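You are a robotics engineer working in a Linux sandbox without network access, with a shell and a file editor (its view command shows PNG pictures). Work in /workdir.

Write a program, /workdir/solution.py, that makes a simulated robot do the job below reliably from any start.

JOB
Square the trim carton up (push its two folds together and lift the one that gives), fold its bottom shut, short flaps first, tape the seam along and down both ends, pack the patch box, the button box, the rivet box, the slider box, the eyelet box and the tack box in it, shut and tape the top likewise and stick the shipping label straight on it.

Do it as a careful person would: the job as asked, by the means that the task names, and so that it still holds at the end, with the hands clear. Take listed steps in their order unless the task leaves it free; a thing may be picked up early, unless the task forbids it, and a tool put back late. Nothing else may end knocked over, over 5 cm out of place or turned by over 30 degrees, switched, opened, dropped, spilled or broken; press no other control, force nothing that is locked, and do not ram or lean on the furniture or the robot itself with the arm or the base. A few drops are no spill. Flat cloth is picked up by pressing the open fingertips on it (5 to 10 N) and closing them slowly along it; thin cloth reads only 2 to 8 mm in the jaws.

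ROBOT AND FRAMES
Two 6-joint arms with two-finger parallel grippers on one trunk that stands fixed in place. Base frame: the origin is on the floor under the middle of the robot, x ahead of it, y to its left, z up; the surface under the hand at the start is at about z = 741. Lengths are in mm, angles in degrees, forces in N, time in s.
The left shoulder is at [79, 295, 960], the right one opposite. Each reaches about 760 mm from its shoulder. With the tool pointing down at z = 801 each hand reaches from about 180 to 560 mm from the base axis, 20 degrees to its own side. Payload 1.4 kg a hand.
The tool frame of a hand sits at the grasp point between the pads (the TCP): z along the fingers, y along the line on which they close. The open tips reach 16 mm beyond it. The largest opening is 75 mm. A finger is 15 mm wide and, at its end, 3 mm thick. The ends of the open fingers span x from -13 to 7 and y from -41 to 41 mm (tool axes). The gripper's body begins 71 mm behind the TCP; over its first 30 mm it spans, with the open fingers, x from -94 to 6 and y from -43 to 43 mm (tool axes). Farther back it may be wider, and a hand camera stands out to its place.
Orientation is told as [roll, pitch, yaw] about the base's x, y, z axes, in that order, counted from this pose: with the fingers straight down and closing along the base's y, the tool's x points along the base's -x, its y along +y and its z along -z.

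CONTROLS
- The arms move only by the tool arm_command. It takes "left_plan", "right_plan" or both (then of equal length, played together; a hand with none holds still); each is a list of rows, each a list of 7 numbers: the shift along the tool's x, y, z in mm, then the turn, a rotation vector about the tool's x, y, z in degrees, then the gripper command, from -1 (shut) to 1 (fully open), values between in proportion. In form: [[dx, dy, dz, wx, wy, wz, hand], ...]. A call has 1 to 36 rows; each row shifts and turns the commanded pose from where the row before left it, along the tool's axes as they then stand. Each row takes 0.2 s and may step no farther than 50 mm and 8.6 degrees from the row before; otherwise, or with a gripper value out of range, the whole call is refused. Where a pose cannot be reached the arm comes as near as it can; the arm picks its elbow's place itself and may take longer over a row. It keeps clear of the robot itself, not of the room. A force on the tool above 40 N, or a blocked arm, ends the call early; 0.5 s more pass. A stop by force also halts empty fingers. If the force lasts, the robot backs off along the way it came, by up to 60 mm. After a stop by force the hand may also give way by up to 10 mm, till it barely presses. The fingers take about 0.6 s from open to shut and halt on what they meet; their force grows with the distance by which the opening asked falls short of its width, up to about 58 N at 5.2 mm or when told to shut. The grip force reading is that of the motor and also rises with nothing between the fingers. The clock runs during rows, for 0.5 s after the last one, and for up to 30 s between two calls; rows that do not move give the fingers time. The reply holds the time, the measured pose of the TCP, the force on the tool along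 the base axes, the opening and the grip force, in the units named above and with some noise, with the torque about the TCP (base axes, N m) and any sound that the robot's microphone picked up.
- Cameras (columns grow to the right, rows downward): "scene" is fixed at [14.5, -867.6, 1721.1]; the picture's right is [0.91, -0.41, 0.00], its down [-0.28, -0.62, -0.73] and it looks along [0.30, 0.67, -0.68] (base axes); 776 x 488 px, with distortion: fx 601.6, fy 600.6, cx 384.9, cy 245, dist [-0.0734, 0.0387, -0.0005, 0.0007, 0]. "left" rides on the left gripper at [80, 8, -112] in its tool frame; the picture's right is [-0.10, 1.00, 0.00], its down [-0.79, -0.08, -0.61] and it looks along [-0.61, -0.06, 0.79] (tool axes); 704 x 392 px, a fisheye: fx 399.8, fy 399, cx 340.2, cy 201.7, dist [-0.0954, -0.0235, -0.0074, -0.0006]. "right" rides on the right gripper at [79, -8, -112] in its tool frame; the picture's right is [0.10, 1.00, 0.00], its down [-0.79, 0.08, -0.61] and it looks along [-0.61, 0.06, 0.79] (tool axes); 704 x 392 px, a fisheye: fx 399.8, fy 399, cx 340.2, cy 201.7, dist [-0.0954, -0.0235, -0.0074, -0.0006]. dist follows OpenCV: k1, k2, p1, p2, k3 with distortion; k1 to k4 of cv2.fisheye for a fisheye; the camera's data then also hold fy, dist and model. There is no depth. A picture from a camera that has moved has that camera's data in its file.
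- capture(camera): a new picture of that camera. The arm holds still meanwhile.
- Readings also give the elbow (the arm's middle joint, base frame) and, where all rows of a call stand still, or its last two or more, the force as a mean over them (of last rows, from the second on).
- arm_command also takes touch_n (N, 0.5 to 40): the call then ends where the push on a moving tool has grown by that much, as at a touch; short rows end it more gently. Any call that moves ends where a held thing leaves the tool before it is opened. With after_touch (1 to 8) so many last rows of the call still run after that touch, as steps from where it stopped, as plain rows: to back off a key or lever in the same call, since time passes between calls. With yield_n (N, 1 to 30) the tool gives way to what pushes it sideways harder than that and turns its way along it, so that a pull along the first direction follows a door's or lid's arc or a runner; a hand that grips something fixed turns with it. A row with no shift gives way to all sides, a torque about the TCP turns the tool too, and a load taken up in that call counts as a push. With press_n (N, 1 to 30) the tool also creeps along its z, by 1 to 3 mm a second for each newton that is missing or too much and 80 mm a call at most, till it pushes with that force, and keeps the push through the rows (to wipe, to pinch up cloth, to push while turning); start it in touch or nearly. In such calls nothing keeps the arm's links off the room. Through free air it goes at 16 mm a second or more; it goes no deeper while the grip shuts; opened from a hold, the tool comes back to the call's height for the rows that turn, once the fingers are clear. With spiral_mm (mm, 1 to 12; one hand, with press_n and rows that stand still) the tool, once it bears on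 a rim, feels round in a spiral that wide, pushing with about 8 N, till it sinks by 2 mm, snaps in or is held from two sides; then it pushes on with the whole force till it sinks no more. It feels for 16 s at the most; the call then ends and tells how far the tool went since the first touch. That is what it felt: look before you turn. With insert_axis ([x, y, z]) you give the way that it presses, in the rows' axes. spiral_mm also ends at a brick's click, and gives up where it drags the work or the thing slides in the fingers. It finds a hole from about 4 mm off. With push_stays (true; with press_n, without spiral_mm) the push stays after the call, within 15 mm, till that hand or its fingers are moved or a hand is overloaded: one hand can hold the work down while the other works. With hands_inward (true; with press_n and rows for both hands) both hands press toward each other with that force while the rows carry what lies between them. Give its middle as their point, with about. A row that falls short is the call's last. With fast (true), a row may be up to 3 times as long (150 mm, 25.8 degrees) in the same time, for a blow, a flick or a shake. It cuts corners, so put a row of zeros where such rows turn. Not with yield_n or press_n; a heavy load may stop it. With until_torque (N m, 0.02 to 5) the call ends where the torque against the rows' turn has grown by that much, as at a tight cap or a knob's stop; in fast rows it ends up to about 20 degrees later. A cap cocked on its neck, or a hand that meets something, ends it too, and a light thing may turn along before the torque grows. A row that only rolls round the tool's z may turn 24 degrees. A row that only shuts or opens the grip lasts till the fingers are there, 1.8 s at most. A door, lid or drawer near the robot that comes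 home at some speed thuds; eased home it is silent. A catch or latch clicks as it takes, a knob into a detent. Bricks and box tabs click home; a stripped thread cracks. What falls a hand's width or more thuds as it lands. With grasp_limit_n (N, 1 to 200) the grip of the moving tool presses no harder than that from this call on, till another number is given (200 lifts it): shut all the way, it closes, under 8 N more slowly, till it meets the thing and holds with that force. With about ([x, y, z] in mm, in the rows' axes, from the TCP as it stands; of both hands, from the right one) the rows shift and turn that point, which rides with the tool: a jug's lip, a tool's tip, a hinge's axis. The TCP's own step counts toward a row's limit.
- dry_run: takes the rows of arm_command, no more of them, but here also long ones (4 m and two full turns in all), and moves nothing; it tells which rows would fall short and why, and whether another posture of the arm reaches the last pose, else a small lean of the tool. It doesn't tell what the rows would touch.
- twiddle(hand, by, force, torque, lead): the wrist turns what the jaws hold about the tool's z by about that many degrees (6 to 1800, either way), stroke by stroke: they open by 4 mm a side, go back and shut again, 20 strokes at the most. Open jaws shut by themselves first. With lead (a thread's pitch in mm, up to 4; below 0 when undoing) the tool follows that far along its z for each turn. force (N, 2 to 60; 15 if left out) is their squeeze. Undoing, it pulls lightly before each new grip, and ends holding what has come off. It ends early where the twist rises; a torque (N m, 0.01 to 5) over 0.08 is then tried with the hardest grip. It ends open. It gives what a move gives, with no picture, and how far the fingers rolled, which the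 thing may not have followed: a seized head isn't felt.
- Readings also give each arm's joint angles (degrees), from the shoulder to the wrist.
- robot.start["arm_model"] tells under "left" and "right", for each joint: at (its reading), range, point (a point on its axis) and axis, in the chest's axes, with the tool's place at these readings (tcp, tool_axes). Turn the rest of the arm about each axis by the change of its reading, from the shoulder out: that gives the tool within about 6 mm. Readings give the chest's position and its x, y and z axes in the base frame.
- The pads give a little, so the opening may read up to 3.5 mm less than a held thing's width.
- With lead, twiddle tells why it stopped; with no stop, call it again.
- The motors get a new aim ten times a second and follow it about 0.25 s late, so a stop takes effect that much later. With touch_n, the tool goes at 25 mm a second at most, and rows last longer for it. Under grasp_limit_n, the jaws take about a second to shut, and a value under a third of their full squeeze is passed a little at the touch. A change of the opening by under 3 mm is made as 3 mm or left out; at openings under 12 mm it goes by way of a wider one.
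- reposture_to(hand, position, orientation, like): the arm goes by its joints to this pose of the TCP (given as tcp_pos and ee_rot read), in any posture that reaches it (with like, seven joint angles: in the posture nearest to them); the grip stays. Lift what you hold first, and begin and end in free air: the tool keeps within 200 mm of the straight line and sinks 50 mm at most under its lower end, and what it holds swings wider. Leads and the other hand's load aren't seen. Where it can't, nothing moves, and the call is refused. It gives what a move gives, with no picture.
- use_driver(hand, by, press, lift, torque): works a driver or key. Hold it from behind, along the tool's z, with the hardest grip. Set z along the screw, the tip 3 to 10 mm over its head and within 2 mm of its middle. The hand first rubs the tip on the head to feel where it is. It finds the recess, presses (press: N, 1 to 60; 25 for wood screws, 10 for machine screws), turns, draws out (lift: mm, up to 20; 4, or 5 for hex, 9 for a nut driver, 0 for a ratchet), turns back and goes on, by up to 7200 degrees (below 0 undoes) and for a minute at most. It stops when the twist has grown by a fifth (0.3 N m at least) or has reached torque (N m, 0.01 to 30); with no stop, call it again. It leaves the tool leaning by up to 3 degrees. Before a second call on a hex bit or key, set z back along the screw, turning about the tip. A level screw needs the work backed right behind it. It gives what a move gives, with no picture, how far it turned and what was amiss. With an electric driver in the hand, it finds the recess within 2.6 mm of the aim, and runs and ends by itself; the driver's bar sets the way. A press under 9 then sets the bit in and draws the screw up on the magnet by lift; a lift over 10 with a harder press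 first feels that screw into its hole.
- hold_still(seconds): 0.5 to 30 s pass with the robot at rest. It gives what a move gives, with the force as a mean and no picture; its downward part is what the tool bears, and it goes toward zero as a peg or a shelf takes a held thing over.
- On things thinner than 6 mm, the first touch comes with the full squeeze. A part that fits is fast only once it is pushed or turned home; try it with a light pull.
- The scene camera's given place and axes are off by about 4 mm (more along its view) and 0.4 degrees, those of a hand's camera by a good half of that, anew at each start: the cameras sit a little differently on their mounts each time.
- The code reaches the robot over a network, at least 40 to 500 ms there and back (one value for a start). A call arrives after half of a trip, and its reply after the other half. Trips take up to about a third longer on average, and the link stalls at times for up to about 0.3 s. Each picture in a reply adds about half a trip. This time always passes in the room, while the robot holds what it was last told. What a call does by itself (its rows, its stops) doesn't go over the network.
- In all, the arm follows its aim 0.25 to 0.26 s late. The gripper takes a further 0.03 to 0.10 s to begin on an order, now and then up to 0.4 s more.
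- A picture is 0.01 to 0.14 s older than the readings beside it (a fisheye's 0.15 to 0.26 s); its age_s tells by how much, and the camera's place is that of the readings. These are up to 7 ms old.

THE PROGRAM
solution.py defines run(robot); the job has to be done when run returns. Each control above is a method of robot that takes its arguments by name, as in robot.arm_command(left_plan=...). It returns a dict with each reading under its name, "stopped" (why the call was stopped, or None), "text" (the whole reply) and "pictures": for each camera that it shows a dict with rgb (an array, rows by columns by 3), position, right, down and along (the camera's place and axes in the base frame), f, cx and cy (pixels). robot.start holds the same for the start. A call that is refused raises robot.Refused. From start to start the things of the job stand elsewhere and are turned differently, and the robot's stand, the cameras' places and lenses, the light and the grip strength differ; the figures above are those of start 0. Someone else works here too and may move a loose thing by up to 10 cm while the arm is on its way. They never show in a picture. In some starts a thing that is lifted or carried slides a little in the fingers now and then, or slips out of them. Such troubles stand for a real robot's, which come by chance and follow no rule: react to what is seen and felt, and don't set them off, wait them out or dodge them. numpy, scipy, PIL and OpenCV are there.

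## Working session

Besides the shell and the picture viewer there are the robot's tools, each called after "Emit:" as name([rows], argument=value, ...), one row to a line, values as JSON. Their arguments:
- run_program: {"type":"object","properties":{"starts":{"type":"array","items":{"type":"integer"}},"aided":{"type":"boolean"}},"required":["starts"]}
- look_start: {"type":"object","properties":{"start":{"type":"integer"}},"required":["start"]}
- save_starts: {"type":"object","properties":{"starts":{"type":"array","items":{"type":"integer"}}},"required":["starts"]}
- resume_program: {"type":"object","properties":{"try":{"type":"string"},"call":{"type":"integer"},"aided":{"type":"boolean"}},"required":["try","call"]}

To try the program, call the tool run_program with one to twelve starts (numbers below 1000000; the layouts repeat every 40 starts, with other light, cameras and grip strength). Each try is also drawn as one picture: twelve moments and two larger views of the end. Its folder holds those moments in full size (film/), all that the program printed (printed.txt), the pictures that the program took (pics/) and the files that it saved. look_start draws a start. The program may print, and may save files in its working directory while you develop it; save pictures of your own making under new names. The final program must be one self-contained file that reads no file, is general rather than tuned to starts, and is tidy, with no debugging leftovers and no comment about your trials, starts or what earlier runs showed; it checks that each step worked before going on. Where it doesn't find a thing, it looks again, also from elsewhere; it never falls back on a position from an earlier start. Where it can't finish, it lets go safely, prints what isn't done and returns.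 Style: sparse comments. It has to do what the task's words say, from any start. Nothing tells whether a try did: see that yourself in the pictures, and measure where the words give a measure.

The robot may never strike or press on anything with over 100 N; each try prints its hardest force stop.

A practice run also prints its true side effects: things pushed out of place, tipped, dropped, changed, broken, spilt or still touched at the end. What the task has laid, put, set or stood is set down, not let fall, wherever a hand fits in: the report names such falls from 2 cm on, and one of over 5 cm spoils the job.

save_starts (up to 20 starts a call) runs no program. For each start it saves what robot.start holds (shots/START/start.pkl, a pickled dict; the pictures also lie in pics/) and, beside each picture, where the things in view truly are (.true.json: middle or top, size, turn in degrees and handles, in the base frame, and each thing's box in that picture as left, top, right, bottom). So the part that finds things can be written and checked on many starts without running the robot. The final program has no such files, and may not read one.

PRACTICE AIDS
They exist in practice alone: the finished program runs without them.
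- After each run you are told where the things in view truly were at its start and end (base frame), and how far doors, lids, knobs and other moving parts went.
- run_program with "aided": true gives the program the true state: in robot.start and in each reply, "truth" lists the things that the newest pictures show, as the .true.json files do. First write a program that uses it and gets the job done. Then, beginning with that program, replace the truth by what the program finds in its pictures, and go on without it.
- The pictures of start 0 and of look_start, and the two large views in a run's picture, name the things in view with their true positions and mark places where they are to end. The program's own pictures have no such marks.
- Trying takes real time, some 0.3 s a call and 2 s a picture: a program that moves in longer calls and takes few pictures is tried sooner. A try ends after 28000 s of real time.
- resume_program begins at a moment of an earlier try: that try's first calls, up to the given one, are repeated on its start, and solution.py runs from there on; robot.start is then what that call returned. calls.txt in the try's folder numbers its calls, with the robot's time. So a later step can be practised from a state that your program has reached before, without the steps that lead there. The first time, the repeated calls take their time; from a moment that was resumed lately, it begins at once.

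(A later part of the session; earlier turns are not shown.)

```bash
cd /workdir; python3 - <<'E'
s=open('src/b_arms.py').read()
s=s.replace('''PLAY = V(''','''DRAG = V(0.3, 0.62, 0.45, 0.3, 0.4, 0.3)
PLAY = V(''')
s=s.replace('''    def jaws(self''','''    def reach(self, s, pose, tries=1, step=15, tolerance=1.0):
        """Goes straight to a pose, leading each joint by its friction; returns by how much it was missed."""
        goal = self.solve(s, pose[0], pose[1])
        if goal is None:
            raise Failed("a pose is out of reach")
        for attempt in range(tries):
            q = self.q(s)
            way, lag = np.sign(goal - q), self.aim(s) - q
            lead = way * np.clip(way * lag * (attempt > 0), DRAG, 2.5 * DRAG)
            lead = np.where(np.abs(goal - q) > 0.07, lead, np.clip(lag, -DRAG, DRAG))
            self.go(step=step, rows=2, **{s: (*self.kin[s].chain(goal + lead)[:2], *pose[2:])})
            miss = self.pose(s)[0] - pose[0]
            if norm(miss) < tolerance:
                break
        return miss

    def jaws(self''')
open('src/b_arms.py','w').write(s)
E
cat > h2.py <<'E'
BOXES = {"patch box": (68, 50, 36), "button box": (65, 45, 34), "rivet box": (60, 42, 30),
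         "slider box": (60, 42, 30), "eyelet box": (55, 40, 28), "tack box": (55, 40, 28)}
SLOTS = {"patch box": (-26, -41, 0, 4), "button box": (28, -41, 0, -17), "rivet box": (-26, 41, 0, 4),
         "slider box": (26, 41, 0, -17), "eyelet box": (-10, -34, 36, 0), "tack box": (-10, 36, 30, 0)}
PAD = V(-3, 0, 8)
PARK = V(-60, 10, 85, 60, 90, 0)
def box_at(name, x, y, yaw):
    size = V(*BOXES[name]); return block((x, y, TABLE + size[2]/2), size/2, rz(yaw))
def box_grip(box, axis, flip, lean, twist=0):
    centre, R, half = box
    y = turn(R[:,2], twist) @ R[:,axis]*flip; x = np.cross(R[:,2], y)
    H = axes(-R[:,2]*cos(lean) - x*sin(lean), x)
    return centre + R[:,2]*(half[2] - 10) - H@PAD, H
def fits(a, s, poses):
    q = a.solve(s, *poses[0][:2]); score = 99
    if q is None: return -99
    for P in poses:
        q, miss = a.kin[s].ik(P[0], P[1], q)
        if miss > 1: return -99
        score = min(score, a.kin[s].margin(q), 3*a.clearance({OTHER[s]: PARK, s: q}, [s]))
    return score
def set_boxes(a, boxes, but=None):
    a.room["boxes"] = [b for n, b in boxes.items() if n != but]
def see_box(a, s, boxes, name):
    a.picture(s); t = a.robot.cur.get(name)
    if t and not a.robot.mock:
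        old = boxes[name]; yaw0 = math.degrees(math.atan2(old[1][1,0], old[1][0,0]))
        boxes[name] = box_at(name, *t["centre"][:2], yaw0 + wrap(t["yaw"] - yaw0, 180))
        print("  see", name, t["centre"], t["yaw"], t["tilt"])
def pick(a, s, boxes, name, how):
    set_boxes(a, boxes); a.jaws(s, OPEN)
    a.travel(**{s: back(box_grip(boxes[name], *how), 85)})
    see_box(a, s, boxes, name); set_boxes(a, boxes, name)
    P = box_grip(boxes[name], *how)
    m1 = a.reach(s, back(P, 30), 3, 20); m2 = a.reach(s, P)
    w = a.jaws(s, SHUT, grasp_limit_n=14); w = a.jaws(s, SHUT)
    print("pick", name, how, "miss", m1, m2, "w", w, a.last[s+"_finger_force"])
    p, R = a.pose(s); box = boxes.pop(name)
    held = R.T @ (box[0] - p) * V(1,0,1), R.T @ (rz(how[3] if len(how) > 3 else 0) @ box[1])
    a.load[s] = np.array([[*(held[0] + held[1] @ (box[2] - 14)*0 + held[1] @ ((box[2] - 14)*V(i,j,-1))), 16] for i in (1,-1) for j in (1,-1)])
    a.go(step=20, **{s: (a.cmd[s][0] + EZ*65, a.cmd[s][1])})
    print("   up w", a.width(s))
    return held
def holding(held, centre, R):
    H = R @ held[1].T; return centre - H @ held[0], H
def restage(a, boxes, name, keep):
    box = boxes[name]; set_boxes(a, boxes, name)
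    others = [b[0] for n, b in boxes.items() if n != name]
    spots = sorted(((x, y) for x in range(330, 520, 30) for y in range(310, 490, 30)), key=lambda p: -min(min([norm(o[:2] - p) for o in others]), 115) + norm(V(*p) - V(430, 380))/10)
    for s, places in (("left", spots[:4]), ("right", [(470, 200), (530, 130)])):
        ways = [(axis, flip, lean, twist) for twist in (0, 15, -15, 30, -30) for lean in (0, 15, 25, 35, 42) for axis in (1, 0) for flip in (1,-1) if axis or not twist]
        for how in ways:
            P = box_grip(box, *how)
            if fits(a, s, [P, back(P, 85), (P[0] + EZ*65, P[1])]) < 8: continue
            for spot in places:
                best = (8, None)
                for yaw in range(0, 360, 15):
                    to = box_at(name, *spot, yaw); Q = box_grip(to, *how[:3])
                    sc = fits(a, s, [Q, back(Q, 70), (Q[0] + EZ*65, Q[1])])
                    if sc > best[0] and s == "left": sc = min(sc, pack_grip(a, to, name)[0])
                    if sc > best[0]: best = sc, to
                if best[1] is None: continue
                to = best[1]; print("restage", name, s, how, spot, round(best[0]))
                held = pick(a, s, boxes, name, how)
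                Q = holding(held, to[0], to[1])
                a.travel(**{s: (Q[0] + EZ*65, Q[1])}); m = a.reach(s, (Q[0] - EZ*2, Q[1]), step=20)
                print("   put", m, a.width(s))
                a.jaws(s, OPEN); a.load[s] = np.zeros((0,4)); a.go(**{s: back(a.cmd[s], 70)})
                boxes[name] = to; see_box(a, s, boxes, name); set_boxes(a, boxes)
                if s == "right": a.travel(right=PARK)
                return
    raise Failed("no way")
def pack_grip(a, box, name):
    lean = SLOTS[name][3]
    return max((fits(a, "left", [P, back(P, 85), (P[0] + EZ*65, P[1])]), (0, flip, lean)) for flip in (1,-1) for P in [box_grip(box, 0, flip, lean)])
def pack(a, C, boxes, name):
    s = "left"; set_boxes(a, boxes, name)
    sc, how = pack_grip(a, boxes[name], name); print("pack", name, round(sc))
    held = pick(a, s, boxes, name, how)
    m, n, h, lean = SLOTS[name]; along = unit(C.R[:,0]*V(1,1,0))*np.sign(C.R[1,0]); across = np.cross(EZ, along)
    half = V(*BOXES[name])/2
    def at(m, n, up, roll=0):
        T = turn(along, roll)
        R = T @ np.column_stack([across*how[1], -along*how[1], EZ])
        return holding(held, V(*C.centre[:2], TABLE + 6 + h + half[2] + up) + along*m + across*n, R)
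    roll = 5*np.sign(n)*(h == 0); m0 = -12 - lean*1.9
    a.travel(left=at(m0, 0, 205 - h))
    a.go(left=[at(m0, 0, 150 - h), at(m0, 0, 60 - h/2)], step=25)
    m1 = a.reach(s, at(m, n, 44 - h*0.8, roll), 2); m2 = a.reach(s, at(m, n, -1, roll))
    print("   set", m1, m2, a.width(s))
    a.jaws(s, min(OPEN, (2*half[0] + 7)/37.5 - 1)); a.load[s] = np.zeros((0,4))
    a.go(left=[at(m, n, 35, roll), at(m0, 0, 60), at(m0, 0, 185 - h)], step=25)
    a.picture(s); t = a.robot.cur.get(name)
    if t: d = V(*t["centre"]) - C.centre; print("   lies", I([d@along, d@across, t["centre"][2] - half[2]]), t["yaw"], t["tilt"])
def true_boxes(a):
    T = {"patch box": (633,15,None)}
    return {n: box_at(n, *t["centre"][:2], t["yaw"]) for n, t in START7.items()}
E
python3 - <<'E'
import sys; sys.path.insert(0,'/workdir')
from dev2 import *
T=truth(7); open('/workdir/h2.py','a').write("START7 = %r\n"%{n:{'centre':t['centre'],'yaw':t['yaw']} for n,t in T.items() if n.endswith(' box')})
E
tail -1 h2.py; tail -5 runs/048_start7/log.txt; grep -n "" runs/050_start7/log.txt | head; sed -n '/^def run/,$p' runs/048_start7/solution.py; sed -n '/^def run/,$p' runs/040_start7/solution.py;  sed -n '/^def run/,$p' runs/038_start7/solution.py;  sed -n '/^def run/,$p' runs/047_start7/solution.py
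```

```text
START7 = {'patch box': {'centre': [633.0, 15.0, 759.0], 'yaw': -124.0}, 'button box': {'centre': [359.0, 185.0, 757.0], 'yaw': 148.0}, 'rivet box': {'centre': [633.0, 206.0, 755.0], 'yaw': -108.0}, 'slider box': {'centre': [594.0, 301.0, 755.0], 'yaw': -48.0}, 'eyelet box': {'centre': [635.0, -131.0, 754.0], 'yaw': 81.0}, 'tack box': {'centre': [361.0, 346.0, 754.0], 'yaw': 72.0}}
      #251 C 363,41,830 yaw -90 e3 0,-100,-2 shear 92 flaps 11,1,14,90 | 90,0,90,90 e1
    l err 5,1,11 F 1,-11,-3 rot -1,-1,0
    r err 12,0,21 F 0,10,-3 rot 2,-4,0
      #253 C 362,40,831 yaw -91 e3 -1,-100,-3 shear 92 flaps 11,1,19,90 | 90,0,90,90 e2
      #255 C 361,42,829 yaw -91 e3 -1,-100,0 shear 92 flaps 1,1,6,90 | 90,0,90,90 e2
1:y 36 10
2:0,8,-2 0,-7,-3 l 338,78,905 rpy -37,-20,-1 lag 1,-34,30 F 0,-8,1 w 0.0 r 338,-126,907 rpy 38,-20,-1 lag -4,34,22 F 1,9,-1 w 0.0
3:      #233 C 346,-25,892 yaw 90 e3 0,0,100 shear 88 flaps 90,90,90,90 | 1,0,0,0 e1
4:y 42 10
5:0,8,-4 -1,-8,-3 l 336,76,904 rpy -43,-20,0 lag 2,-29,28 F 0,-8,0 w 0.0 r 341,-130,907 rpy 44,-20,0 lag -6,29,18 F 1,10,-2 w 0.0
6:      #242 C 345,-27,892 yaw 90 e3 1,1,100 shear 88 flaps 90,90,90,90 | 1,0,0,0 e2
7:x 60 10
8:0,4,-1 0,-5,-2 l 340,78,903 rpy -51,49,47 lag -4,-13,8 F 2,-10,-1 w 59.7 r 344,-136,902 rpy 50,50,-48 lag -8,15,5 F 1,10,-1 w 60.1
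9:      #251 C 347,-29,877 yaw 90 e3 0,0,100 shear 88 flaps 90,90,90,90 | 1,0,0,0 e2
10:carry {'left': (49.72381363132621, (-1, 10)), 'right': (47.37146892928621, (-1, 15))}
def run(robot):
    a = mkarms(robot); r = a.robot
    C = stand(385,-43,59,flaps=(90,90,90,90,0,0,0,0)); expect(a, C)
    put_gun(a, *r.mem["gun"], gun_grip(20)); gun_seen(a); C = see(a, C)
    R = stand(0,0,90).R
    C = carry(a, C, 1, (420,-20), R)
    R = turn(EY, 90) @ R
    C = carry(a, C, 1, (385,-10), R, look=True)
    C = carry(a, C, 1, (365,0), turn(EY, 90) @ R, look=True)
def run(robot):
    a = mkarms(robot); r = a.robot
    a.room["feeder"] = [block((577,-409,778),(60,60,37),rz(5))]
    C = see(a, stand(400,0,-3,flaps=(0,93,0,93,0,0,0,0)))
    a.travel(right=(V(400,-560,900), rpy(0,-30,-15)))
    t = gun_seen(a) or {"yaw":-6,"handles":[[392,-615,769]]}
    O, G = gun_frame(t)
    take_gun(a, O, G, gun_grip(25,s=1)); gun_seen(a)
    G = rz(60); O = V(330,-520,769) + G@V(35,0,0)
    put_gun(a, O, G, gun_grip(25,s=1)); t = gun_seen(a)
    r.mem["gun"] = gun_frame(t) if t else (O,G)
    C = turn_carton(a, C, 395, -55, 57)
    ix = {"left":0,"right":2}; gam = {"left":32,"right":5}
    HW = {s: hinge(C, ix[s]) for s in SIDES}
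    def P(s,*x,**k): return pusher(a,s,*HW[s],*x,gam=gam[s],**k)
    a.go(rows=3, **{s:(*a.cmd[s],SHUT) for s in SIDES})
    a.travel(**{s:P(s,0,68,50,0,0,off=30)[0] for s in SIDES})
    for th,T,psi in [(0,60,75),(15,280,60),(30,400,45),(45,450,33),(60,480,20),(75,500,10),(90,520,0)]:
        tg = {s:P(s,th,68,50-th*20/90,0,T,psi) for s in SIDES}
        a.go(step=8,**{s:tg[s][0] for s in SIDES})
        print(th, [(I(a.force(s,tg[s][1])), I(tipat(a,s,tg[s][1])-tg[s][2])) for s in SIDES])
        C.flaps[[0,2]] = th; C = see(a, C)
    a.go(step=12,**{s:[P(s,th,r_,35,0,0,off=o)[0] for th,r_,o in ((70,68,0),(45,68,0),(30,80,30))] for s in SIDES})
    C.flaps[[0,2]] = 48; C = see(a, C); r.mem["C"] = (C.centre, C.R, C.shear, C.flaps)
    a.picture("left")
def run(robot):
    a = mkarms(robot); cheat(a)
    C = see(a, stand(401,2,0))
    ix = {"left":1,"right":3}
    HW = {s: hinge(C, ix[s]) for s in SIDES}
    def P(s,*x,**k): return pusher(a,s,*HW[s],*x,**k)
    a.travel(**{s:P(s,0,68,60,75,0,off=25)[0] for s in SIDES})
    for x in [(0,68,60,75,60,75),(15,68,58,75,220,60),(30,68,52,75,300,45),(45,66,45,75,340,33),(60,64,38,75,360,20),(75,62,33,75,380,10),(90,61,30,75,400,0),(105,60,28,73,420,0),(120,60,26,62,440,0),(135,60,24,50,400,0),(146,60,22,40,350,0)]:
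        tg = {s:P(s,*x) for s in SIDES}
        a.go(step=8,**{s:tg[s][0] for s in SIDES})
        print(x[0], [(I(a.force(s,tg[s][1])), I(tipat(a,s,tg[s][1])-tg[s][2]), a.width(s)) for s in SIDES])
        C.flaps[[1,3]] = x[0]; C = see(a, C)
    for x in [(120,60,26,70,0),(90,61,30,75,0),(60,64,38,75,0)]:
        a.go(step=12,**{s:P(s,*x)[0] for s in SIDES})
    C = see(a, C)
    a.go(**{s:P(s,30,120,50,75,0)[0] for s in SIDES})
    C = see(a, C)
def run(robot):
    a = mkarms(robot); r = a.robot
    C = stand(386,-49,55,flaps=(90,90,90,90,0,0,0,0)); expect(a, C)
    T = Taper(a, C, gun_grip(20))
    T.to(122,12,44, fm=0,fz=-5); T.to(128,9,45, fm=0,fz=-3); T.to(133,0,46, fm=0,fz=-2); T.to(134,-6,46, fm=-2,fz=-2)
    T.to(134,-6,46, fm=-6,fz=-2)
    for h in (-14,-22,-30,-38,-46,-54): T.to(134,h,46, fm=-6,fz=-2)
    shot(a,C)
    T.to(134,-54,46,0,0); T.to(150,-54,42,0,0); T.to(165,-54,35,0,0);T.to(180,-54,30,0,0); T.to(175,-10,25,0,0); T.to(160,70,25,0,0);  T.to(160,150,15,0,0)
    a.go(left=pusher(a,"left",*hinge(C,0),90,34,35,0,0,gam=30,off=60)[0]); a.room["fixed"].pop(); shot(a,C)
    O, G = r.mem["gun"]; P = on_gun(O, G, gun_grip(20)); a.travel(right=(P[0]+EZ*100, P[1]), speed=0.7); shot(a,C)
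    a.jaws("left", 1); m = C.R[:,0]
    a.travel(left=look_pose(a,"left",C.centre+m*122, C.centre+m*250+V(70,60,160))); shot(a,C,"left")
```

```bash
cd /workdir; sed -i 's/("right", \[(470, 200), (530, 130)\])/("right", [(470, 200), (530, 130), (580, 60), (590, 0)])/' h2.py; cat h1.py h2.py > t1.py; cat >> t1.py <<'E'
def run(robot):
    a = mkarms(robot); r = a.robot
    C = see(a, stand(385,-43,59,flaps=(90,90,90,90,0,0,0,0)))
    boxes = true_boxes(a); set_boxes(a, boxes)
    a.travel(right=PARK)
    for name in ("button box", "slider box", "rivet box", "patch box", "eyelet box", "eyelet box"):
        restage(a, boxes, name, None)
    C = see(a, C)
    R = stand(0,0,0).R
    C = carry(a, C, 1, (440,0), R)
    R = turn(EY, 90) @ R
    C = carry(a, C, 0, (420,0), R)
    C = carry(a, C, 0, (400,0), turn(EY, 90) @ R)
    a.travel(right=PARK); C = see(a, C)
    for name in BOXES:
        set_boxes(a, boxes, name)
        if pack_grip(a, boxes[name], name)[0] < 8: restage(a, boxes, name, None)
        pack(a, C, boxes, name); C = see(a, C)
    a.travel(left=look_pose(a, "left", C.centre, C.centre + V(-30,0,300))); a.picture("left")
E
time V=1 python3 mk.py t1.py 48 218
```

```text
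after call 229 Traceback (most recent call last):
  File "/workdir/mk.py", line 66, in <module>
    m = Mock(); M["run"](m); print("mock ok, %.0f s (cpu %.0f)" % (m.t, time.time() - t0))
                ~~~~~~~~^^^
  File "/workdir/solution.py", line 926, in run
    restage(a, boxes, name, None)
    ~~~~~~~^^^^^^^^^^^^^^^^^^^^^^
  File "/workdir/solution.py", line 885, in restage
    held = pick(a, s, boxes, name, how)
  File "/workdir/solution.py", line 858, in pick
    print("pick", name, how, "miss", m1, m2, "w", w, a.last[s+"_finger_force"])
                                                     ~~~~~~^^^^^^^^^^^^^^^^^^^
KeyError: 'left_finger_force'

restage button box left (1, -1, 0, 0) (480, 370) 29

real	0m1.381s
user	0m1.501s
sys	0m0.044s
```

```bash
cd /workdir; sed -i 's/h + "_force": \[0,0,0\],/h + "_force": [0,0,0], h + "_finger_force": 0,/' mk.py; time V=1 python3 mk.py t1.py 48 218 | grep -v "err\|up w\|put"
```

```text
after call 280 Traceback (most recent call last):
  File "/workdir/mk.py", line 66, in <module>
    m = Mock(); M["run"](m); print("mock ok, %.0f s (cpu %.0f)" % (m.t, time.time() - t0))
                ~~~~~~~~^^^
  File "/workdir/solution.py", line 926, in run
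    restage(a, boxes, name, None)
    ~~~~~~~^^^^^^^^^^^^^^^^^^^^^^
  File "/workdir/solution.py", line 893, in restage
    raise Failed("no way")
Failed: no way

restage button box left (1, -1, 0, 0) (480, 370) 29
pick button box (1, -1, 0, 0) miss [-3.5  1.6 -4.4] [-3.8  1.8 -4.4] w 0 0
! #232 l:finger-fixed0=4 l:load-fixed0=-10
! #233 l:finger-fixed0=4 l:load-fixed0=-10
restage slider box left (1, 1, 15, 0) (390, 460) 30
! #242 l:finger-fixed0=8
! #243 l:finger-fixed0=8
! #244 l:finger-fixed0=8
pick slider box (1, 1, 15, 0) miss [-3.1 -1.6 -7.2] [ 1.4 -4.  -3.2] w 0 0
! #247 l:finger-fixed0=1 l:load-fixed0=-9
! #248 l:finger-fixed0=1 l:load-fixed0=-9
restage rivet box left (0, -1, 25, 0) (510, 460) 25
! #257 l:finger-fixed0=7
! #258 l:finger-fixed0=7
! #259 l:finger-fixed0=7
pick rivet box (0, -1, 25, 0) miss [ 1.4 -2.2 -3. ] [ 1.9  1.7 -3.1] w 0 0
! #262 l:load-fixed0=-11 l:finger-fixed0=-1
! #263 l:finger-fixed0=-2 l:load-fixed0=-11
restage patch box left (0, -1, 35, 0) (420, 400) 17
pick patch box (0, -1, 35, 0) miss [-1.8 -1.6 -4.2] [ 0.   2.6 -4.3] w 0 0
! #277 l:load-boxes2=6 l:finger-fixed0=4 l:load-fixed0=-9 l:load-boxes1=7
! #278 l:finger-fixed0=4 l:load-fixed0=-9 l:finger-boxes1=3 l:load-boxes1=7 l:load-boxes2=6 l:finger-boxes3=7
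! #279 l:finger-boxes1=8

real	0m19.344s
user	0m19.472s
sys	0m0.036s
```

```bash
cd /workdir; python3 - <<'E'
s=open('mk.py').read()
s=s.replace('''            d.update({h + "_tcp_pos": s.P[h][0].tolist(), h + "_ee_rot": M["to_rpy"](s.P[h][1]).tolist(),''','''            p, Rm = s.kin[h].chain(s.m[h])[:2]
            d.update({h + "_tcp_pos": p.tolist(), h + "_ee_rot": M["to_rpy"](Rm).tolist(),''')
s=s.replace('''        s.w = {h: d''','''        s.m = dict(s.q)
        s.w = {h: d''')
s=s.replace('''                note(h[0] + ":joint"''','''                s.m[h] = np.clip(s.m[h], s.q[h] - M["DRAG"], s.q[h] + M["DRAG"])
                note(h[0] + ":joint"''')
s=s.replace("a.true(h, s.q[h]) + a.droop","a.true(h, s.m[h]) + a.droop")
open('mk.py','w').write(s)
E
cat > k22.py <<'E'
from dev2 import *
exec(open('h1.py').read()+open('h2.py').read())
a=arms(7)
a.room['carton']=stand(385,-43,59,flaps=(90,90,90,90,0,0,0,0)).panels()
box=true_boxes(a)['eyelet box']
for k in (0,1):
  for lean in (25,35,42):
    for ax in (0,1):
        for f in (1,-1):
            P=box_grip(box,ax,f,lean); print(lean,ax,f,[round(fits(a,'right',[Q])) for Q in (P,back(P,85),(P[0]+EZ*65,P[1]))],end=' | ')
    print()
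  a.room.pop('carton',0)
E
python3 k22.py
```

```text
25 0 1 [-99, -80, -99] | 25 0 -1 [-99, -99, -99] | 25 1 1 [-99, -99, -99] | 25 1 -1 [-99, -99, -99] | 
35 0 1 [-102, -15, -102] | 35 0 -1 [-99, -99, -99] | 35 1 1 [-99, -99, -99] | 35 1 -1 [-99, -99, -99] | 
42 0 1 [-95, -20, -95] | 42 0 -1 [-99, -99, -99] | 42 1 1 [-99, -99, -99] | 42 1 -1 [-99, -99, -99] | 
25 0 1 [-99, 32, -99] | 25 0 -1 [-99, -99, -99] | 25 1 1 [-99, -99, -99] | 25 1 -1 [-99, -99, -99] | 
35 0 1 [23, 58, 46] | 35 0 -1 [-99, -99, -99] | 35 1 1 [-99, -99, -99] | 35 1 -1 [-99, -99, -99] | 
42 0 1 [22, 65, 61] | 42 0 -1 [-99, -99, -99] | 42 1 1 [-99, -99, -99] | 42 1 -1 [-99, -99, -99] | 
```

```bash
cd /workdir; sed -i 's/, "eyelet box", "eyelet box"):/):/; s/^    for name in BOXES:$/    for name in [n for n in BOXES if n != "eyelet box"]:/' t1.py; time V=1 python3 mk.py t1.py 48 218 | grep -v "err\|up w\|put\|fixed0"
```

```text
after call 277 Traceback (most recent call last):
  File "/workdir/mk.py", line 69, in <module>
    m = Mock(); M["run"](m); print("mock ok, %.0f s (cpu %.0f)" % (m.t, time.time() - t0))
                ~~~~~~~~^^^
  File "/workdir/solution.py", line 929, in run
    C = carry(a, C, 1, (440,0), R)
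  File "/workdir/solution.py", line 813, in carry
    a.travel(**poses(C, 35, 0))
               ~~~~~^^^^^^^^^^
  File "/workdir/solution.py", line 808, in poses
    P, n, pt = hand(K, s, *how[s][1], off); out[s] = a.bend(s, P, -n*f + EZ*0.55*(f > 0), pt)
               ~~~~^^^^^^^^^^^^^^^^^^^^^^^
TypeError: Value after * must be an iterable, not NoneType

restage button box left (1, -1, 0, 0) (480, 370) 29
pick button box (1, -1, 0, 0) miss [-0.   0.8  0.3] [-0.   0.8  0.3] w 0 0
restage slider box left (1, 1, 15, 0) (390, 460) 30
pick slider box (1, 1, 15, 0) miss [0.  0.  0.3] [-0.1  1.2  0.2] w 0 0
restage rivet box left (0, -1, 25, 0) (510, 460) 25
pick rivet box (0, -1, 25, 0) miss [-0.1  0.   0.2] [0.1 1.3 0.2] w 0 0
restage patch box left (0, -1, 35, 0) (420, 400) 17
pick patch box (0, -1, 35, 0) miss [0.  0.  0.3] [0.7 1.3 0.3] w 0 0
hub 0,0,-1
carry {'left': (-99, None), 'right': (-99, None)}

real	0m10.136s
user	0m10.229s
sys	0m0.057s
```

```bash
cd /workdir; sed -i 's/C = carry(a, C, 1, (440,0), R)/C = carry(a, C, 0, (440,0), R)/' t1.py; time V=1 python3 mk.py t1.py 48 218 | grep -v "err\|up w\|put\|fixed0\|^pick"
```

```text
after call 325 Traceback (most recent call last):
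  File "/workdir/mk.py", line 69, in <module>
    m = Mock(); M["run"](m); print("mock ok, %.0f s (cpu %.0f)" % (m.t, time.time() - t0))
                ~~~~~~~~^^^
  File "/workdir/solution.py", line 937, in run
    pack(a, C, boxes, name); C = see(a, C)
    ~~~~^^^^^^^^^^^^^^^^^^^
  File "/workdir/solution.py", line 908, in pack
    a.travel(left=at(m0, 0, 205 - h))
    ~~~~~~~~^^^^^^^^^^^^^^^^^^^^^^^^^
  File "/workdir/solution.py", line 402, in travel
    raise Failed("a pose is out of reach")
Failed: a pose is out of reach

restage button box left (1, -1, 0, 0) (480, 370) 29
restage slider box left (1, 1, 15, 0) (390, 460) 30
restage rivet box left (0, -1, 25, 0) (510, 460) 25
restage patch box left (0, -1, 35, 0) (420, 400) 17
hub 0,0,-1
carry {'left': (7.04550627402169, (-1, -10)), 'right': (0.30875253851202444, (-1, 70))}
! #279 r:joint=3
! #280 r:body-carton2=-7 r:body-carton3=-9 r:body-carton7=-5 r:body-carton6=-2
hub 0,12,-13
carry {'left': (13.340055530571334, (-1, 65)), 'right': (11.308541172207896, (-1, 70))}
hub 0,0,-25
carry {'left': (7.830802744382822, (-1, 60)), 'right': (9.323703369324832, (-1, 65))}
! #297 l:body-carton9=4 r:body-carton11=4
restage patch box left (1, -1, 0, 0) (420, 400) 39
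! #309 l:finger-boxes2=-2 l:finger-boxes3=3
pack patch box 2
! #322 l:finger-boxes2=1 l:finger-boxes3=3

real	0m19.755s
user	0m19.860s
sys	0m0.069s
```

```bash
cd /workdir; python3 - <<'E'
s=open('h2.py').read()
s=s.replace("[across*how[1], -along*how[1], EZ]","[-across*how[1], along*how[1], EZ]")
s=s.replace("key=lambda p: -min(min([norm(o[:2] - p) for o in others]), 115) + norm(V(*p) - V(430, 380))/10)","key=lambda p: -min([norm(o[:2] - p) for o in others] + [105]) - norm(V(*p) - V(410, 380))/20)")
s=s.replace("for x in range(330, 520, 30) for y in range(310, 490, 30))","for x in range(320, 501, 30) for y in range(310, 491, 30))")
s=s.replace("spots[:4]","spots[:8]")
open('h2.py','w').write(s)
t=open('t1.py').read(); t=t[t.index('def run('):]
t=t.replace('''    C = carry(a, C, 0, (440,0), R)''','''    C = carry(a, C, 1, (420,-30), stand(0,0,45).R)
    C = carry(a, C, 0, (440,0), R)''')
open('r1.py','w').write(t)
E
cat h1.py h2.py r1.py > t1.py; time V=1 python3 mk.py t1.py 48 218 | grep -v "err\|up w\|put\|fixed0\|^pick"
```

```text
after call 319 Traceback (most recent call last):
  File "/workdir/mk.py", line 69, in <module>
    m = Mock(); M["run"](m); print("mock ok, %.0f s (cpu %.0f)" % (m.t, time.time() - t0))
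                ~~~~~~~~^^^
  File "/workdir/solution.py", line 938, in run
    pack(a, C, boxes, name); C = see(a, C)
    ~~~~^^^^^^^^^^^^^^^^^^^
  File "/workdir/solution.py", line 908, in pack
    a.travel(left=at(m0, 0, 205 - h))
    ~~~~~~~~^^^^^^^^^^^^^^^^^^^^^^^^^
  File "/workdir/solution.py", line 402, in travel
    raise Failed("a pose is out of reach")
Failed: a pose is out of reach

restage button box left (1, -1, 0, 0) (320, 490) 41
restage slider box left (1, 1, 15, 0) (500, 490) 26
restage rivet box left (0, -1, 25, 0) (500, 310) 31
restage patch box left (0, -1, 35, 0) (410, 430) 39
hub 0,0,-1
carry {'left': (39.37876707969909, (-1, 40)), 'right': (38.75586987602381, (-1, -30))}
! #279 r:body-carton2=7
hub 0,0,-1
carry {'left': (25.316047497806665, (-1, -5)), 'right': (25.48292146959823, (-1, 50))}
! #287 r:body-carton6=4 r:body-carton3=8 r:body-carton7=7 r:body-carton2=8
hub 0,12,-13
carry {'left': (13.337980718914366, (-1, 65)), 'right': (11.308541172207896, (-1, 70))}
hub 0,0,-25
carry {'left': (7.830802744382794, (-1, 60)), 'right': (9.323703369324875, (-1, 65))}
! #304 l:body-carton9=4 r:body-carton11=4
pack patch box 39

real	0m21.977s
user	0m21.929s
sys	0m0.100s
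```

```bash
cd /workdir; cat > k23.py <<'E'
from dev2 import *
a=arms(7)
for x,y in ((400,-20),(400,20),(380,40),(400,80),(360,0)):
  print(x,y)
  for lean in (-17,0,10,20):
    R=axes(-EZ*cos(lean)-EY*sin(lean),EY); o=[]
    for z in (800,850,900,940,975,1000):
        q=a.solve('left',V(x,y,z),R); o.append('-' if q is None else I(q[2:5]))
    print('  ',lean,o)
E
python3 k23.py
```

```text
400 -20
   -17 ['-', '-', '-', '-', '-', '-']
   0 ['54,65,90', '46,75,90', '-', '-', '-', '-']
   10 ['70,51,83', '64,60,83', '54,71,83', '42,82,83', '-', '-']
   20 ['82,39,75', '77,48,75', '69,58,75', '60,67,75', '49,76,75', '37,85,75']
400 20
   -17 ['40,82,101', '-', '-', '-', '-', '-']
   0 ['69,58,90', '64,67,90', '54,77,90', '-', '-', '-']
   10 ['81,47,82', '76,56,82', '68,66,82', '58,75,82', '47,84,82', '-']
   20 ['91,36,74', '86,45,74', '79,55,74', '71,64,74', '62,72,74', '53,79,74']
380 40
   -17 ['60,72,101', '55,81,101', '-', '-', '-', '-']
   0 ['81,52,90', '76,61,90', '69,71,90', '60,80,90', '-', '-']
   10 ['91,42,82', '87,51,82', '79,61,82', '71,70,82', '62,79,82', '53,85,82']
   20 ['100,32,74', '96,42,74', '89,52,74', '81,61,74', '73,69,74', '66,75,74']
400 80
   -17 ['68,67,102', '64,76,102', '55,86,102', '-', '-', '-']
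   0 ['86,50,90', '81,60,90', '73,69,90', '65,78,90', '-', '-']
   10 ['94,42,82', '89,51,82', '82,61,82', '74,70,82', '65,78,82', '57,85,82']
   20 ['101,34,73', '97,43,73', '90,54,73', '82,62,73', '74,70,73', '67,76,73']
360 0
   -17 ['48,79,100', '-', '-', '-', '-', '-']
   0 ['75,55,90', '70,64,90', '61,74,90', '51,84,90', '-', '-']
   10 ['87,43,83', '82,52,83', '75,62,83', '66,71,83', '56,80,83', '-']
   20 ['97,32,76', '93,41,76', '86,51,76', '78,60,76', '70,68,76', '62,74,76']
```

```bash
cd /workdir; python3 - <<'E'
s=open('h2.py').read()
s=s.replace('''SLOTS = {"patch box": (-26, -41, 0, 4), "button box": (28, -41, 0, -17), "rivet box": (-26, 41, 0, 4),
         "slider box": (26, 41, 0, -17), "eyelet box": (-10, -34, 36, 0), "tack box": (-10, 36, 30, 0)}''','''SLOTS = {"patch box": (-26, -41, 0, 3), "button box": (28, -41, 0, -12), "rivet box": (-26, 41, 0, 3),
         "slider box": (26, 41, 0, -12), "eyelet box": (-14, -34, 36, 0), "tack box": (-14, 36, 30, 0)}''')
s=s.replace("def box_grip(box, axis, flip, lean, twist=0):","def box_grip(box, axis, flip, lean, twist=0, off=0):")
s=s.replace("return centre + R[:,2]*(half[2] - 10) - H@PAD, H","return centre + R[:,2]*(half[2] - 10) + x*off - H@PAD, H")
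s=s.replace("(0, flip, lean)) for flip in (1,-1) for P in [box_grip(box, 0, flip, lean)])","how) for flip in (1,-1) for how in [(0, flip, lean, 0, np.clip(lean, -7, 4))] for P in [box_grip(box, *how)])")
i=s.index("    roll = 5*np.sign"); j=s.index("    a.picture(s); t = a.robot.cur.get(name)\n    if t: d")
s=s[:i]+'''    roll = 5*np.sign(n)*(h == 0)
    way = [(V(*C.centre[:2], z) + along*(-12 - 1.7*tip), axes(-EZ*cos(tip) - along*sin(tip), along)) for z, tip in ((985, 14), (900, 0), (842, 0))]
    a.travel(left=way[0])
    a.go(left=way[1], step=25); m0 = a.reach(s, way[2], step=20)
    m1 = a.reach(s, at(m, n, 44 - h*0.7, roll), 2); m2 = a.reach(s, at(m, n, -1, roll))
    print("   set", m0, m1, m2, a.width(s))
    a.jaws(s, min(OPEN, (2*half[0] + 7)/37.5 - 1)); a.load[s] = np.zeros((0,4))
    a.go(left=[at(m, n, 32, roll), *way[:0:-1]], step=25)
    a.picture(s); t = a.robot.cur.get(name)
    a.go(left=way[0])
'''+s[j+len("    a.picture(s); t = a.robot.cur.get(name)\n"):]
open('h2.py','w').write(s)
E
sed -i 's/C = carry(a, C, 0, (420,0), R)/C = carry(a, C, 0, (415,20), R)/; s/C = carry(a, C, 0, (400,0), turn/C = carry(a, C, 0, (385,45), turn/' r1.py
cat h1.py h2.py r1.py > t1.py; time V=1 python3 mk.py t1.py 48 218 | grep -v "err\|up w\|put\|fixed0\|^pick"
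```

```text
mock ok, 318 s (cpu 23)
restage button box left (1, -1, 0, 0) (320, 490) 40
restage slider box left (1, 1, 15, 0) (500, 490) 26
restage rivet box left (0, -1, 25, 0) (500, 310) 31
restage patch box left (0, -1, 35, 0) (410, 430) 38
hub 0,0,-1
carry {'left': (39.37876707969908, (-1, 40)), 'right': (38.75586987602381, (-1, -30))}
! #279 r:body-carton2=7
hub 0,0,-1
carry {'left': (25.316047497806608, (-1, -5)), 'right': (25.48292146959823, (-1, 50))}
! #287 r:body-carton6=4 r:body-carton3=8 r:body-carton7=7 r:body-carton2=8
hub 0,12,-13
carry {'left': (13.337980718914395, (-1, 65)), 'right': (14.028485935615933, (-1, 70))}
hub 0,0,-25
carry {'left': (7.66890744219377, (-1, 55)), 'right': (10.231048559233813, (-1, 65))}
! #303 r:body-carton11=3 l:body-carton9=5
pack patch box 38
! #322 l:load-carton2=7 l:body-carton10=8
! #323 l:load-carton2=7 l:body-carton10=7
   set [0.5 0.9 0.4] [-0.1  0.1  0.2] [0.2 0.4 0.3] 0
! #326 l:arm-carton10=6
pack button box 40
! #341 l:body-carton10=6
! #342 l:body-carton10=5
   set [0.5 0.9 0.4] [-0.1 -0.   0.2] [0.1 0.4 0.3] 0
! #345 l:cam-carton9=2 l:body-carton10=7 l:arm-carton10=-7 l:arm-carton11=2
pack rivet box 31
! #361 l:body-carton8=7
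   set [0.5 0.9 0.4] [ 0.6  0.8 -0.1] [0.5 0.9 0.3] 0
! #364 l:body-carton8=5 l:arm-carton11=6
pack slider box 26
! #380 l:body-carton8=6
   set [0.5 0.9 0.4] [0.7 0.5 0.2] [0.6 0.6 0.3] 0
! #383 l:body-carton0=5 l:body-carton8=4 l:cam-carton9=5 l:arm-carton11=-4
pack tack box 32
! #398 l:body-carton8=4
! #399 l:body-carton8=3 l:wrist-carton8=7
   set [0.5 0.9 0.4] [ 0.5  0.8 -0.2] [0.5 0.8 0.3] 0
! #400 l:body-carton8=3 l:wrist-carton8=7
! #401 l:body-carton8=2 l:wrist-carton8=7

real	0m23.460s
user	0m23.546s
sys	0m0.064s
```

Emit:
resume_program(try="048_start7", call=218, aided=true)

```text
start 7: the program ran to its end; ended at 742 s after 205 calls; force stops 0; side effects: none; picture: runs/053_start7/film.png
truly, at the start (base frame, mm): trim carton middle [406.0, -35.0, 743.0], turned -93.0 degrees; patch box middle [633.0, 15.0, 759.0], turned -124.0 degrees; trim carton inside top [361.0, -33.0, 829.0], turned -93.0 degrees; button box middle [359.0, 185.0, 757.0], turned 148.0 degrees; rivet box middle [633.0, 206.0, 755.0], turned -108.0 degrees; slider box middle [594.0, 301.0, 755.0], turned -48.0 degrees; eyelet box middle [635.0, -131.0, 754.0], turned 81.0 degrees; tack box middle [361.0, 346.0, 754.0], turned 72.0 degrees; shipping label middle [516.0, -414.0, 815.0], turned -85.0 degrees; trim carton front bottom flap middle [312.0, -30.0, 743.0], turned to 0.0 degrees (shut 90.0, open 0.0); trim carton left bottom flap middle [318.0, 5.0, 750.0], turned to 0.0 degrees (shut 90.0, open 0.0); trim carton left wall middle [408.0, 1.0, 750.0], turned to 2.0 degrees (shut 90.0, open 0.0); trim carton back bottom flap middle [305.0, -200.0, 753.0], turned to 0.0 degrees (shut 90.0, open 0.0); trim carton back wall middle [398.0, -204.0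, 753.0], turned to 178.0 degrees (shut 90.0, open 0.0); trim carton right bottom flap middle [307.0, -235.0, 746.0], turned to -0.0 degrees (shut 90.0, open 0.0); trim carton right wall middle [397.0, -240.0, 746.0], turned to 2.0 degrees (shut 90.0, open 0.0)
truly, at the end (base frame, mm): trim carton middle [424.0, -16.0, 793.0], turned -117.0 degrees; patch box middle [423.0, 445.0, 758.0], turned -121.0 degrees; trim carton inside top [347.0, 24.0, 749.0], turned -117.0 degrees; button box middle [373.0, 15.0, 761.0], turned -12.0 degrees; rivet box middle [313.0, 47.0, 767.0], turned -144.0 degrees; slider box middle [348.0, 94.0, 763.0], turned 157.0 degrees; eyelet box middle [635.0, -131.0, 754.0], turned 81.0 degrees; tack box middle [295.0, -25.0, 768.0], turned 30.0 degrees; shipping label middle [516.0, -414.0, 815.0], turned -85.0 degrees; trim carton back top flap middle [266.0, 59.0, 887.0], turned to -1.5 degrees (shut 90.0, open 0.0); trim carton front top flap middle [423.0, -15.0, 887.0], turned to 1.2 degrees (shut 90.0, open 0.0); trim carton left top flap middle [401.0, 131.0, 883.0], turned to -1.1 degrees (shut 90.0, open 0.0); trim carton right top flap middle [289.0, -87.0, 883.0], turned to -0.7 degrees (shut 90.0, open 0.0); trim carton back wall middle [267.0, 59.0, 793.0], turned to 92.2 degrees (shut 90.0, open 0.0); trim carton left wall middle [401.0, 130.0, 793.0], turned to 87.7 degrees (shut 90.0, open 0.0); trim carton right wall middle [289.0, -86.0, 793.0], turned to 87.7 degrees (shut 90.0, open 0.0)
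truly, parts that move: trim carton front bottom flap turns from 90 (shut) to 0 (open) degrees: 0 at the start, 0 to 90.2 on the way, 90 at the end; trim carton left bottom flap turns from 90 (shut) to 0 (open) degrees: 0 at the start, 0 to 90 on the way, 89.7 at the end; trim carton left wall turns from 90 (shut) to 0 (open) degrees: 2 at the start, 2 to 87.8 on the way, 87.7 at the end; trim carton back bottom flap turns from 90 (shut) to 0 (open) degrees: 0 at the start, 0 to 90.2 on the way, 90 at the end; trim carton back wall turns from 90 (shut) to 0 (open) degrees: 178 at the start, 92.2 to 178 on the way, 92.2 at the end; trim carton right bottom flap turns from 90 (shut) to 0 (open) degrees: -0 at the start, -0 to 90 on the way, 89.7 at the end; trim carton right wall turns from 90 (shut) to 0 (open) degrees: 2 at the start, 2 to 87.8 on the way, 87.7 at the end; trim carton left top flap turns from 90 (shut) to 0 (open) degrees: -0.5 at the start, -1.6 to -0.4 on the way, -1.1 at the end
```

```bash
cd /workdir; ./lastpic.sh 5 0.45 None | cut -c1-150
```

```text
      #219 C 385,-43,877 yaw 59 e3 0,0,100 shear 88 flaps 90,90,90,90 | 0,0,0,0 e2
restage button box left (1, -1, 0, 0) (320, 490) 40
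  see button box [358.0, 188.0, 757.0] 149.0 0
pick button box (1, -1, 0, 0) miss [-0.5  0.   0.4] [-2.4  2.2 -0.4] w 44.5 13.2
   up w 44.5
   put [ 4.  -0.2  1. ] 44.5
  see button box [325.0, 491.0, 757.0] -136.0 0
restage slider box left (1, 1, 15, 0) (500, 490) 26
  see slider box [594.0, 301.0, 755.0] -48.0 0
pick slider box (1, 1, 15, 0) miss [ 3.  -1.9  0.7] [-3.1 -5.9 -2.5] w 41.3 11.8
   up w 41.3
   put [ 2.6 -3.3  1.3] 41.3
  see slider box [504.0, 487.0, 755.0] 28.0 0
restage rivet box left (0, -1, 25, 0) (500, 310) 31
  see rivet box [633.0, 206.0, 755.0] -108.0 0
pick rivet box (0, -1, 25, 0) miss [-3.5 -2.1 -4.1] [ 0.7 -6.5  1.1] w 59.7 12.6
   up w 59.7
   put [-4.1 -3.4  3.2] 59.7
  see rivet box [494.0, 307.0, 755.0] -19.0 0
restage patch box left (0, -1, 35, 0) (410, 430) 38
  see patch box [633.0, 15.0, 759.0] -124.0 1
pick patch box (0, -1, 35, 0) miss [-3.8  0.4 -3.8] [-2.4 -2.2  2.7] w 67.5 10.2
   up w 67.5
   put [1.6 0.6 1.2] 67.5
  see patch box [414.0, 428.0, 758.0] -121.0 0
      #281 C 386,-43,877 yaw 59 e3 0,0,100 shear 88 flaps 90,90,90,90 | 1,0,0,0 e1
hub 0,0,-1
carry {'left': (39.16784872216895, (-1, 40)), 'right': (38.68637390583194, (-1, -30))}
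    l err -4,3,-1 F -4,-7,1 rot -1,1,-1
    r err 4,-6,5 F 5,12,-2 rot 1,-1,-1
      #285 C 381,-47,877 yaw 61 e3 0,0,100 shear 88 flaps 90,90,90,90 | 1,0,0,0 e2
    l err 2,6,7 F -7,-7,1 rot 1,-1,0
    r err 7,-5,13 F 8,12,-4 rot 1,-2,0
      #287 C 420,-33,877 yaw 47 e3 0,0,100 shear 88 flaps 90,90,90,90 | 1,0,0,0 e2
      #289 C 420,-34,877 yaw 46 e3 0,0,100 shear 88 flaps 90,90,90,90 | 1,0,0,0 e1
hub 0,0,-1
carry {'left': (26.706784855132156, (-1, 30)), 'right': (22.830199026888447, (-1, 55))}
    l err -2,-4,7 F 11,-8,-4 rot -2,-1,-1
    r err 0,-11,2 F -6,8,-1 rot 1,1,-1
      #293 C 420,-33,879 yaw 47 e3 -1,1,100 shear 88 flaps 90,90,90,90 | 1,0,0,0 e2
    l err 3,-2,14 F 1,-10,-2 rot -1,-2,-1
    r err 6,-9,11 F 5,14,-5 rot 1,-1,-1
      #295 C 447,-5,877 yaw 1 e3 0,0,100 shear 88 flaps 90,90,90,90 | 1,0,0,0 e2
      #297 C 447,-5,877 yaw 1 e3 0,0,100 shear 88 flaps 90,90,90,90 | 1,0,0,0 e2
hub 0,12,-13
carry {'left': (14.605112328912554, (-1, 65)), 'right': (13.997345424963001, (-1, 70))}
    l err -5,2,1 F 6,-13,-4 rot -1,0,-1
    r err 0,-6,4 F 6,13,-3 rot 1,0,0
      #301 C 448,-8,878 yaw 1 e3 0,0,100 shear 88 flaps 90,90,90,90 | 1,0,0,0 e2
    l err -2,0,16 F 1,-10,-2 rot -1,0,0
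    r err 5,-4,16 F 0,11,-2 rot 1,-1,-1
      #303 C 409,17,829 yaw 1 e3 100,2,0 shear 88 flaps 90,90,90,90 | 1,0,0,0 e1
      #305 C 409,18,829 yaw 1 e3 100,2,0 shear 88 flaps 90,90,90,90 | 1,0,0,0 e2
hub 0,0,-25
carry {'left': (6.959147578891276, (-1, 55)), 'right': (9.892731153226038, (-1, 65))}
    l err -2,2,2 F 6,-14,-6 rot -1,-1,-1
    r err 1,-3,6 F 4,12,-3 rot 1,0,0
      #310 C 410,16,831 yaw 1 e3 100,2,0 shear 88 flaps 90,90,90,90 | 1,0,0,0 e2
    l err -1,-2,14 F 1,-9,-1 rot -1,0,0
    r err 3,-3,15 F 0,11,-2 rot 1,0,-1
      #312 C 379,43,794 yaw -0 e3 0,-1,-100 shear 88 flaps 90,90,90,90 | 1,0,0,0 e2
      #314 C 379,42,793 yaw -0 e3 0,0,-100 shear 88 flaps 90,90,90,90 | 1,0,0,0 e1
      #316 C 379,42,793 yaw -0 e3 0,0,-100 shear 88 flaps 90,90,90,90 | 1,0,0,0 e2
pack patch box 38
  see patch box [414.0, 428.0, 758.0] -121.0 0
pick patch box (0, -1, 3, 0, np.int64(3)) miss [ 0.2 -1.1 -1.9] [ 5.1  0.3 15.3] w 0.0 39.7
   up w 0.0
   set [-4.4 -0.   1.6] [-3.6  0.4 -1.6] [-5.4  0.1  1.8] 0.0
   lies 403,-40,740 -121.0 0
      #337 C 384,42,793 yaw 0 e3 0,0,-100 shear 88 flaps 90,90,90,90 | 1,0,0,0 e2
pack button box 40
  see button box [325.0, 491.0, 757.0] -136.0 0
pick button box (0, 1, -12, 0, np.int64(-7)) miss [-1.3 -2.8 -2.7] [ 2.7 -1.8 -2.2] w 64.4 14.3
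   up w 64.4
  KEY #353 the left forearm leant on something, up to 7 N 
   set [-5.6  3.2 -2.8] [-4.9  2.6 -4.2] [ 11.4 -16.1  21.7] 64.0
  KEY #354 the left forearm leant on something, up to 13 N 
  KEY #355 the left forearm leant on something, up to 7 N 
   lies 4,-45,745 0.0 0
      #358 C 404,46,793 yaw -13 e3 0,0,-100 shear 88 flaps 90,90,90,90 | 0,0,1,-1 e1
pack rivet box 32
  see rivet box [494.0, 307.0, 755.0] -19.0 0
pick rivet box (0, -1, 3, 0, np.int64(3)) miss [ 0.4 -0.1 -1.7] [ 0.  -2.2 -1.4] w 59.7 12.6
   up w 59.7
   set [-7.6  0.5 -4.1] [-6.4 -0.  -3.6] [-6.1 -1.9 33.7] 60.5
   lies -21,49,764 153.0 51
      #379 C 387,46,793 yaw -15 e3 0,0,-100 shear 88 flaps 90,90,90,90 | 0,0,1,-1 e2
pack slider box 25
  see slider box [504.0, 487.0, 755.0] 28.0 0
pick slider box (0, -1, -12, 0, np.int64(-7)) miss [ 0.7 -1.6 -3.5] [ 2.7 -4.6 -0.8] w 59.3 12.0
   up w 59.3
   set [-8.1  0.5  0.7] [ 4.8 -4.2 17.5] [ 6.8 16.2 24.3] 59.3
   lies 41,41,757 162.0 32
      #400 C 359,23,793 yaw -23 e3 0,0,-100 shear 88 flaps 90,90,90,90 | -2,-1,1,-1 e1
pack tack box 32
  see tack box [361.0, 346.0, 754.0] 72.0 0
pick tack box (0, 1, 0, 0, np.int64(0)) miss [ 2.6 -0.3  1.1] [-2.3  0.9  0.3] w 54.2 13.7
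   up w 54.2
   set [-7.9  1.2 -2.1] [-1.5 -0.8  0.3] [-1.4 -1.4 14.9] 54.2
   lies -69,40,754 30.0 90
      #421 C 345,21,793 yaw -28 e3 0,0,-100 shear 88 flaps 90,90,90,90 | -2,-1,1,-1 e2
```

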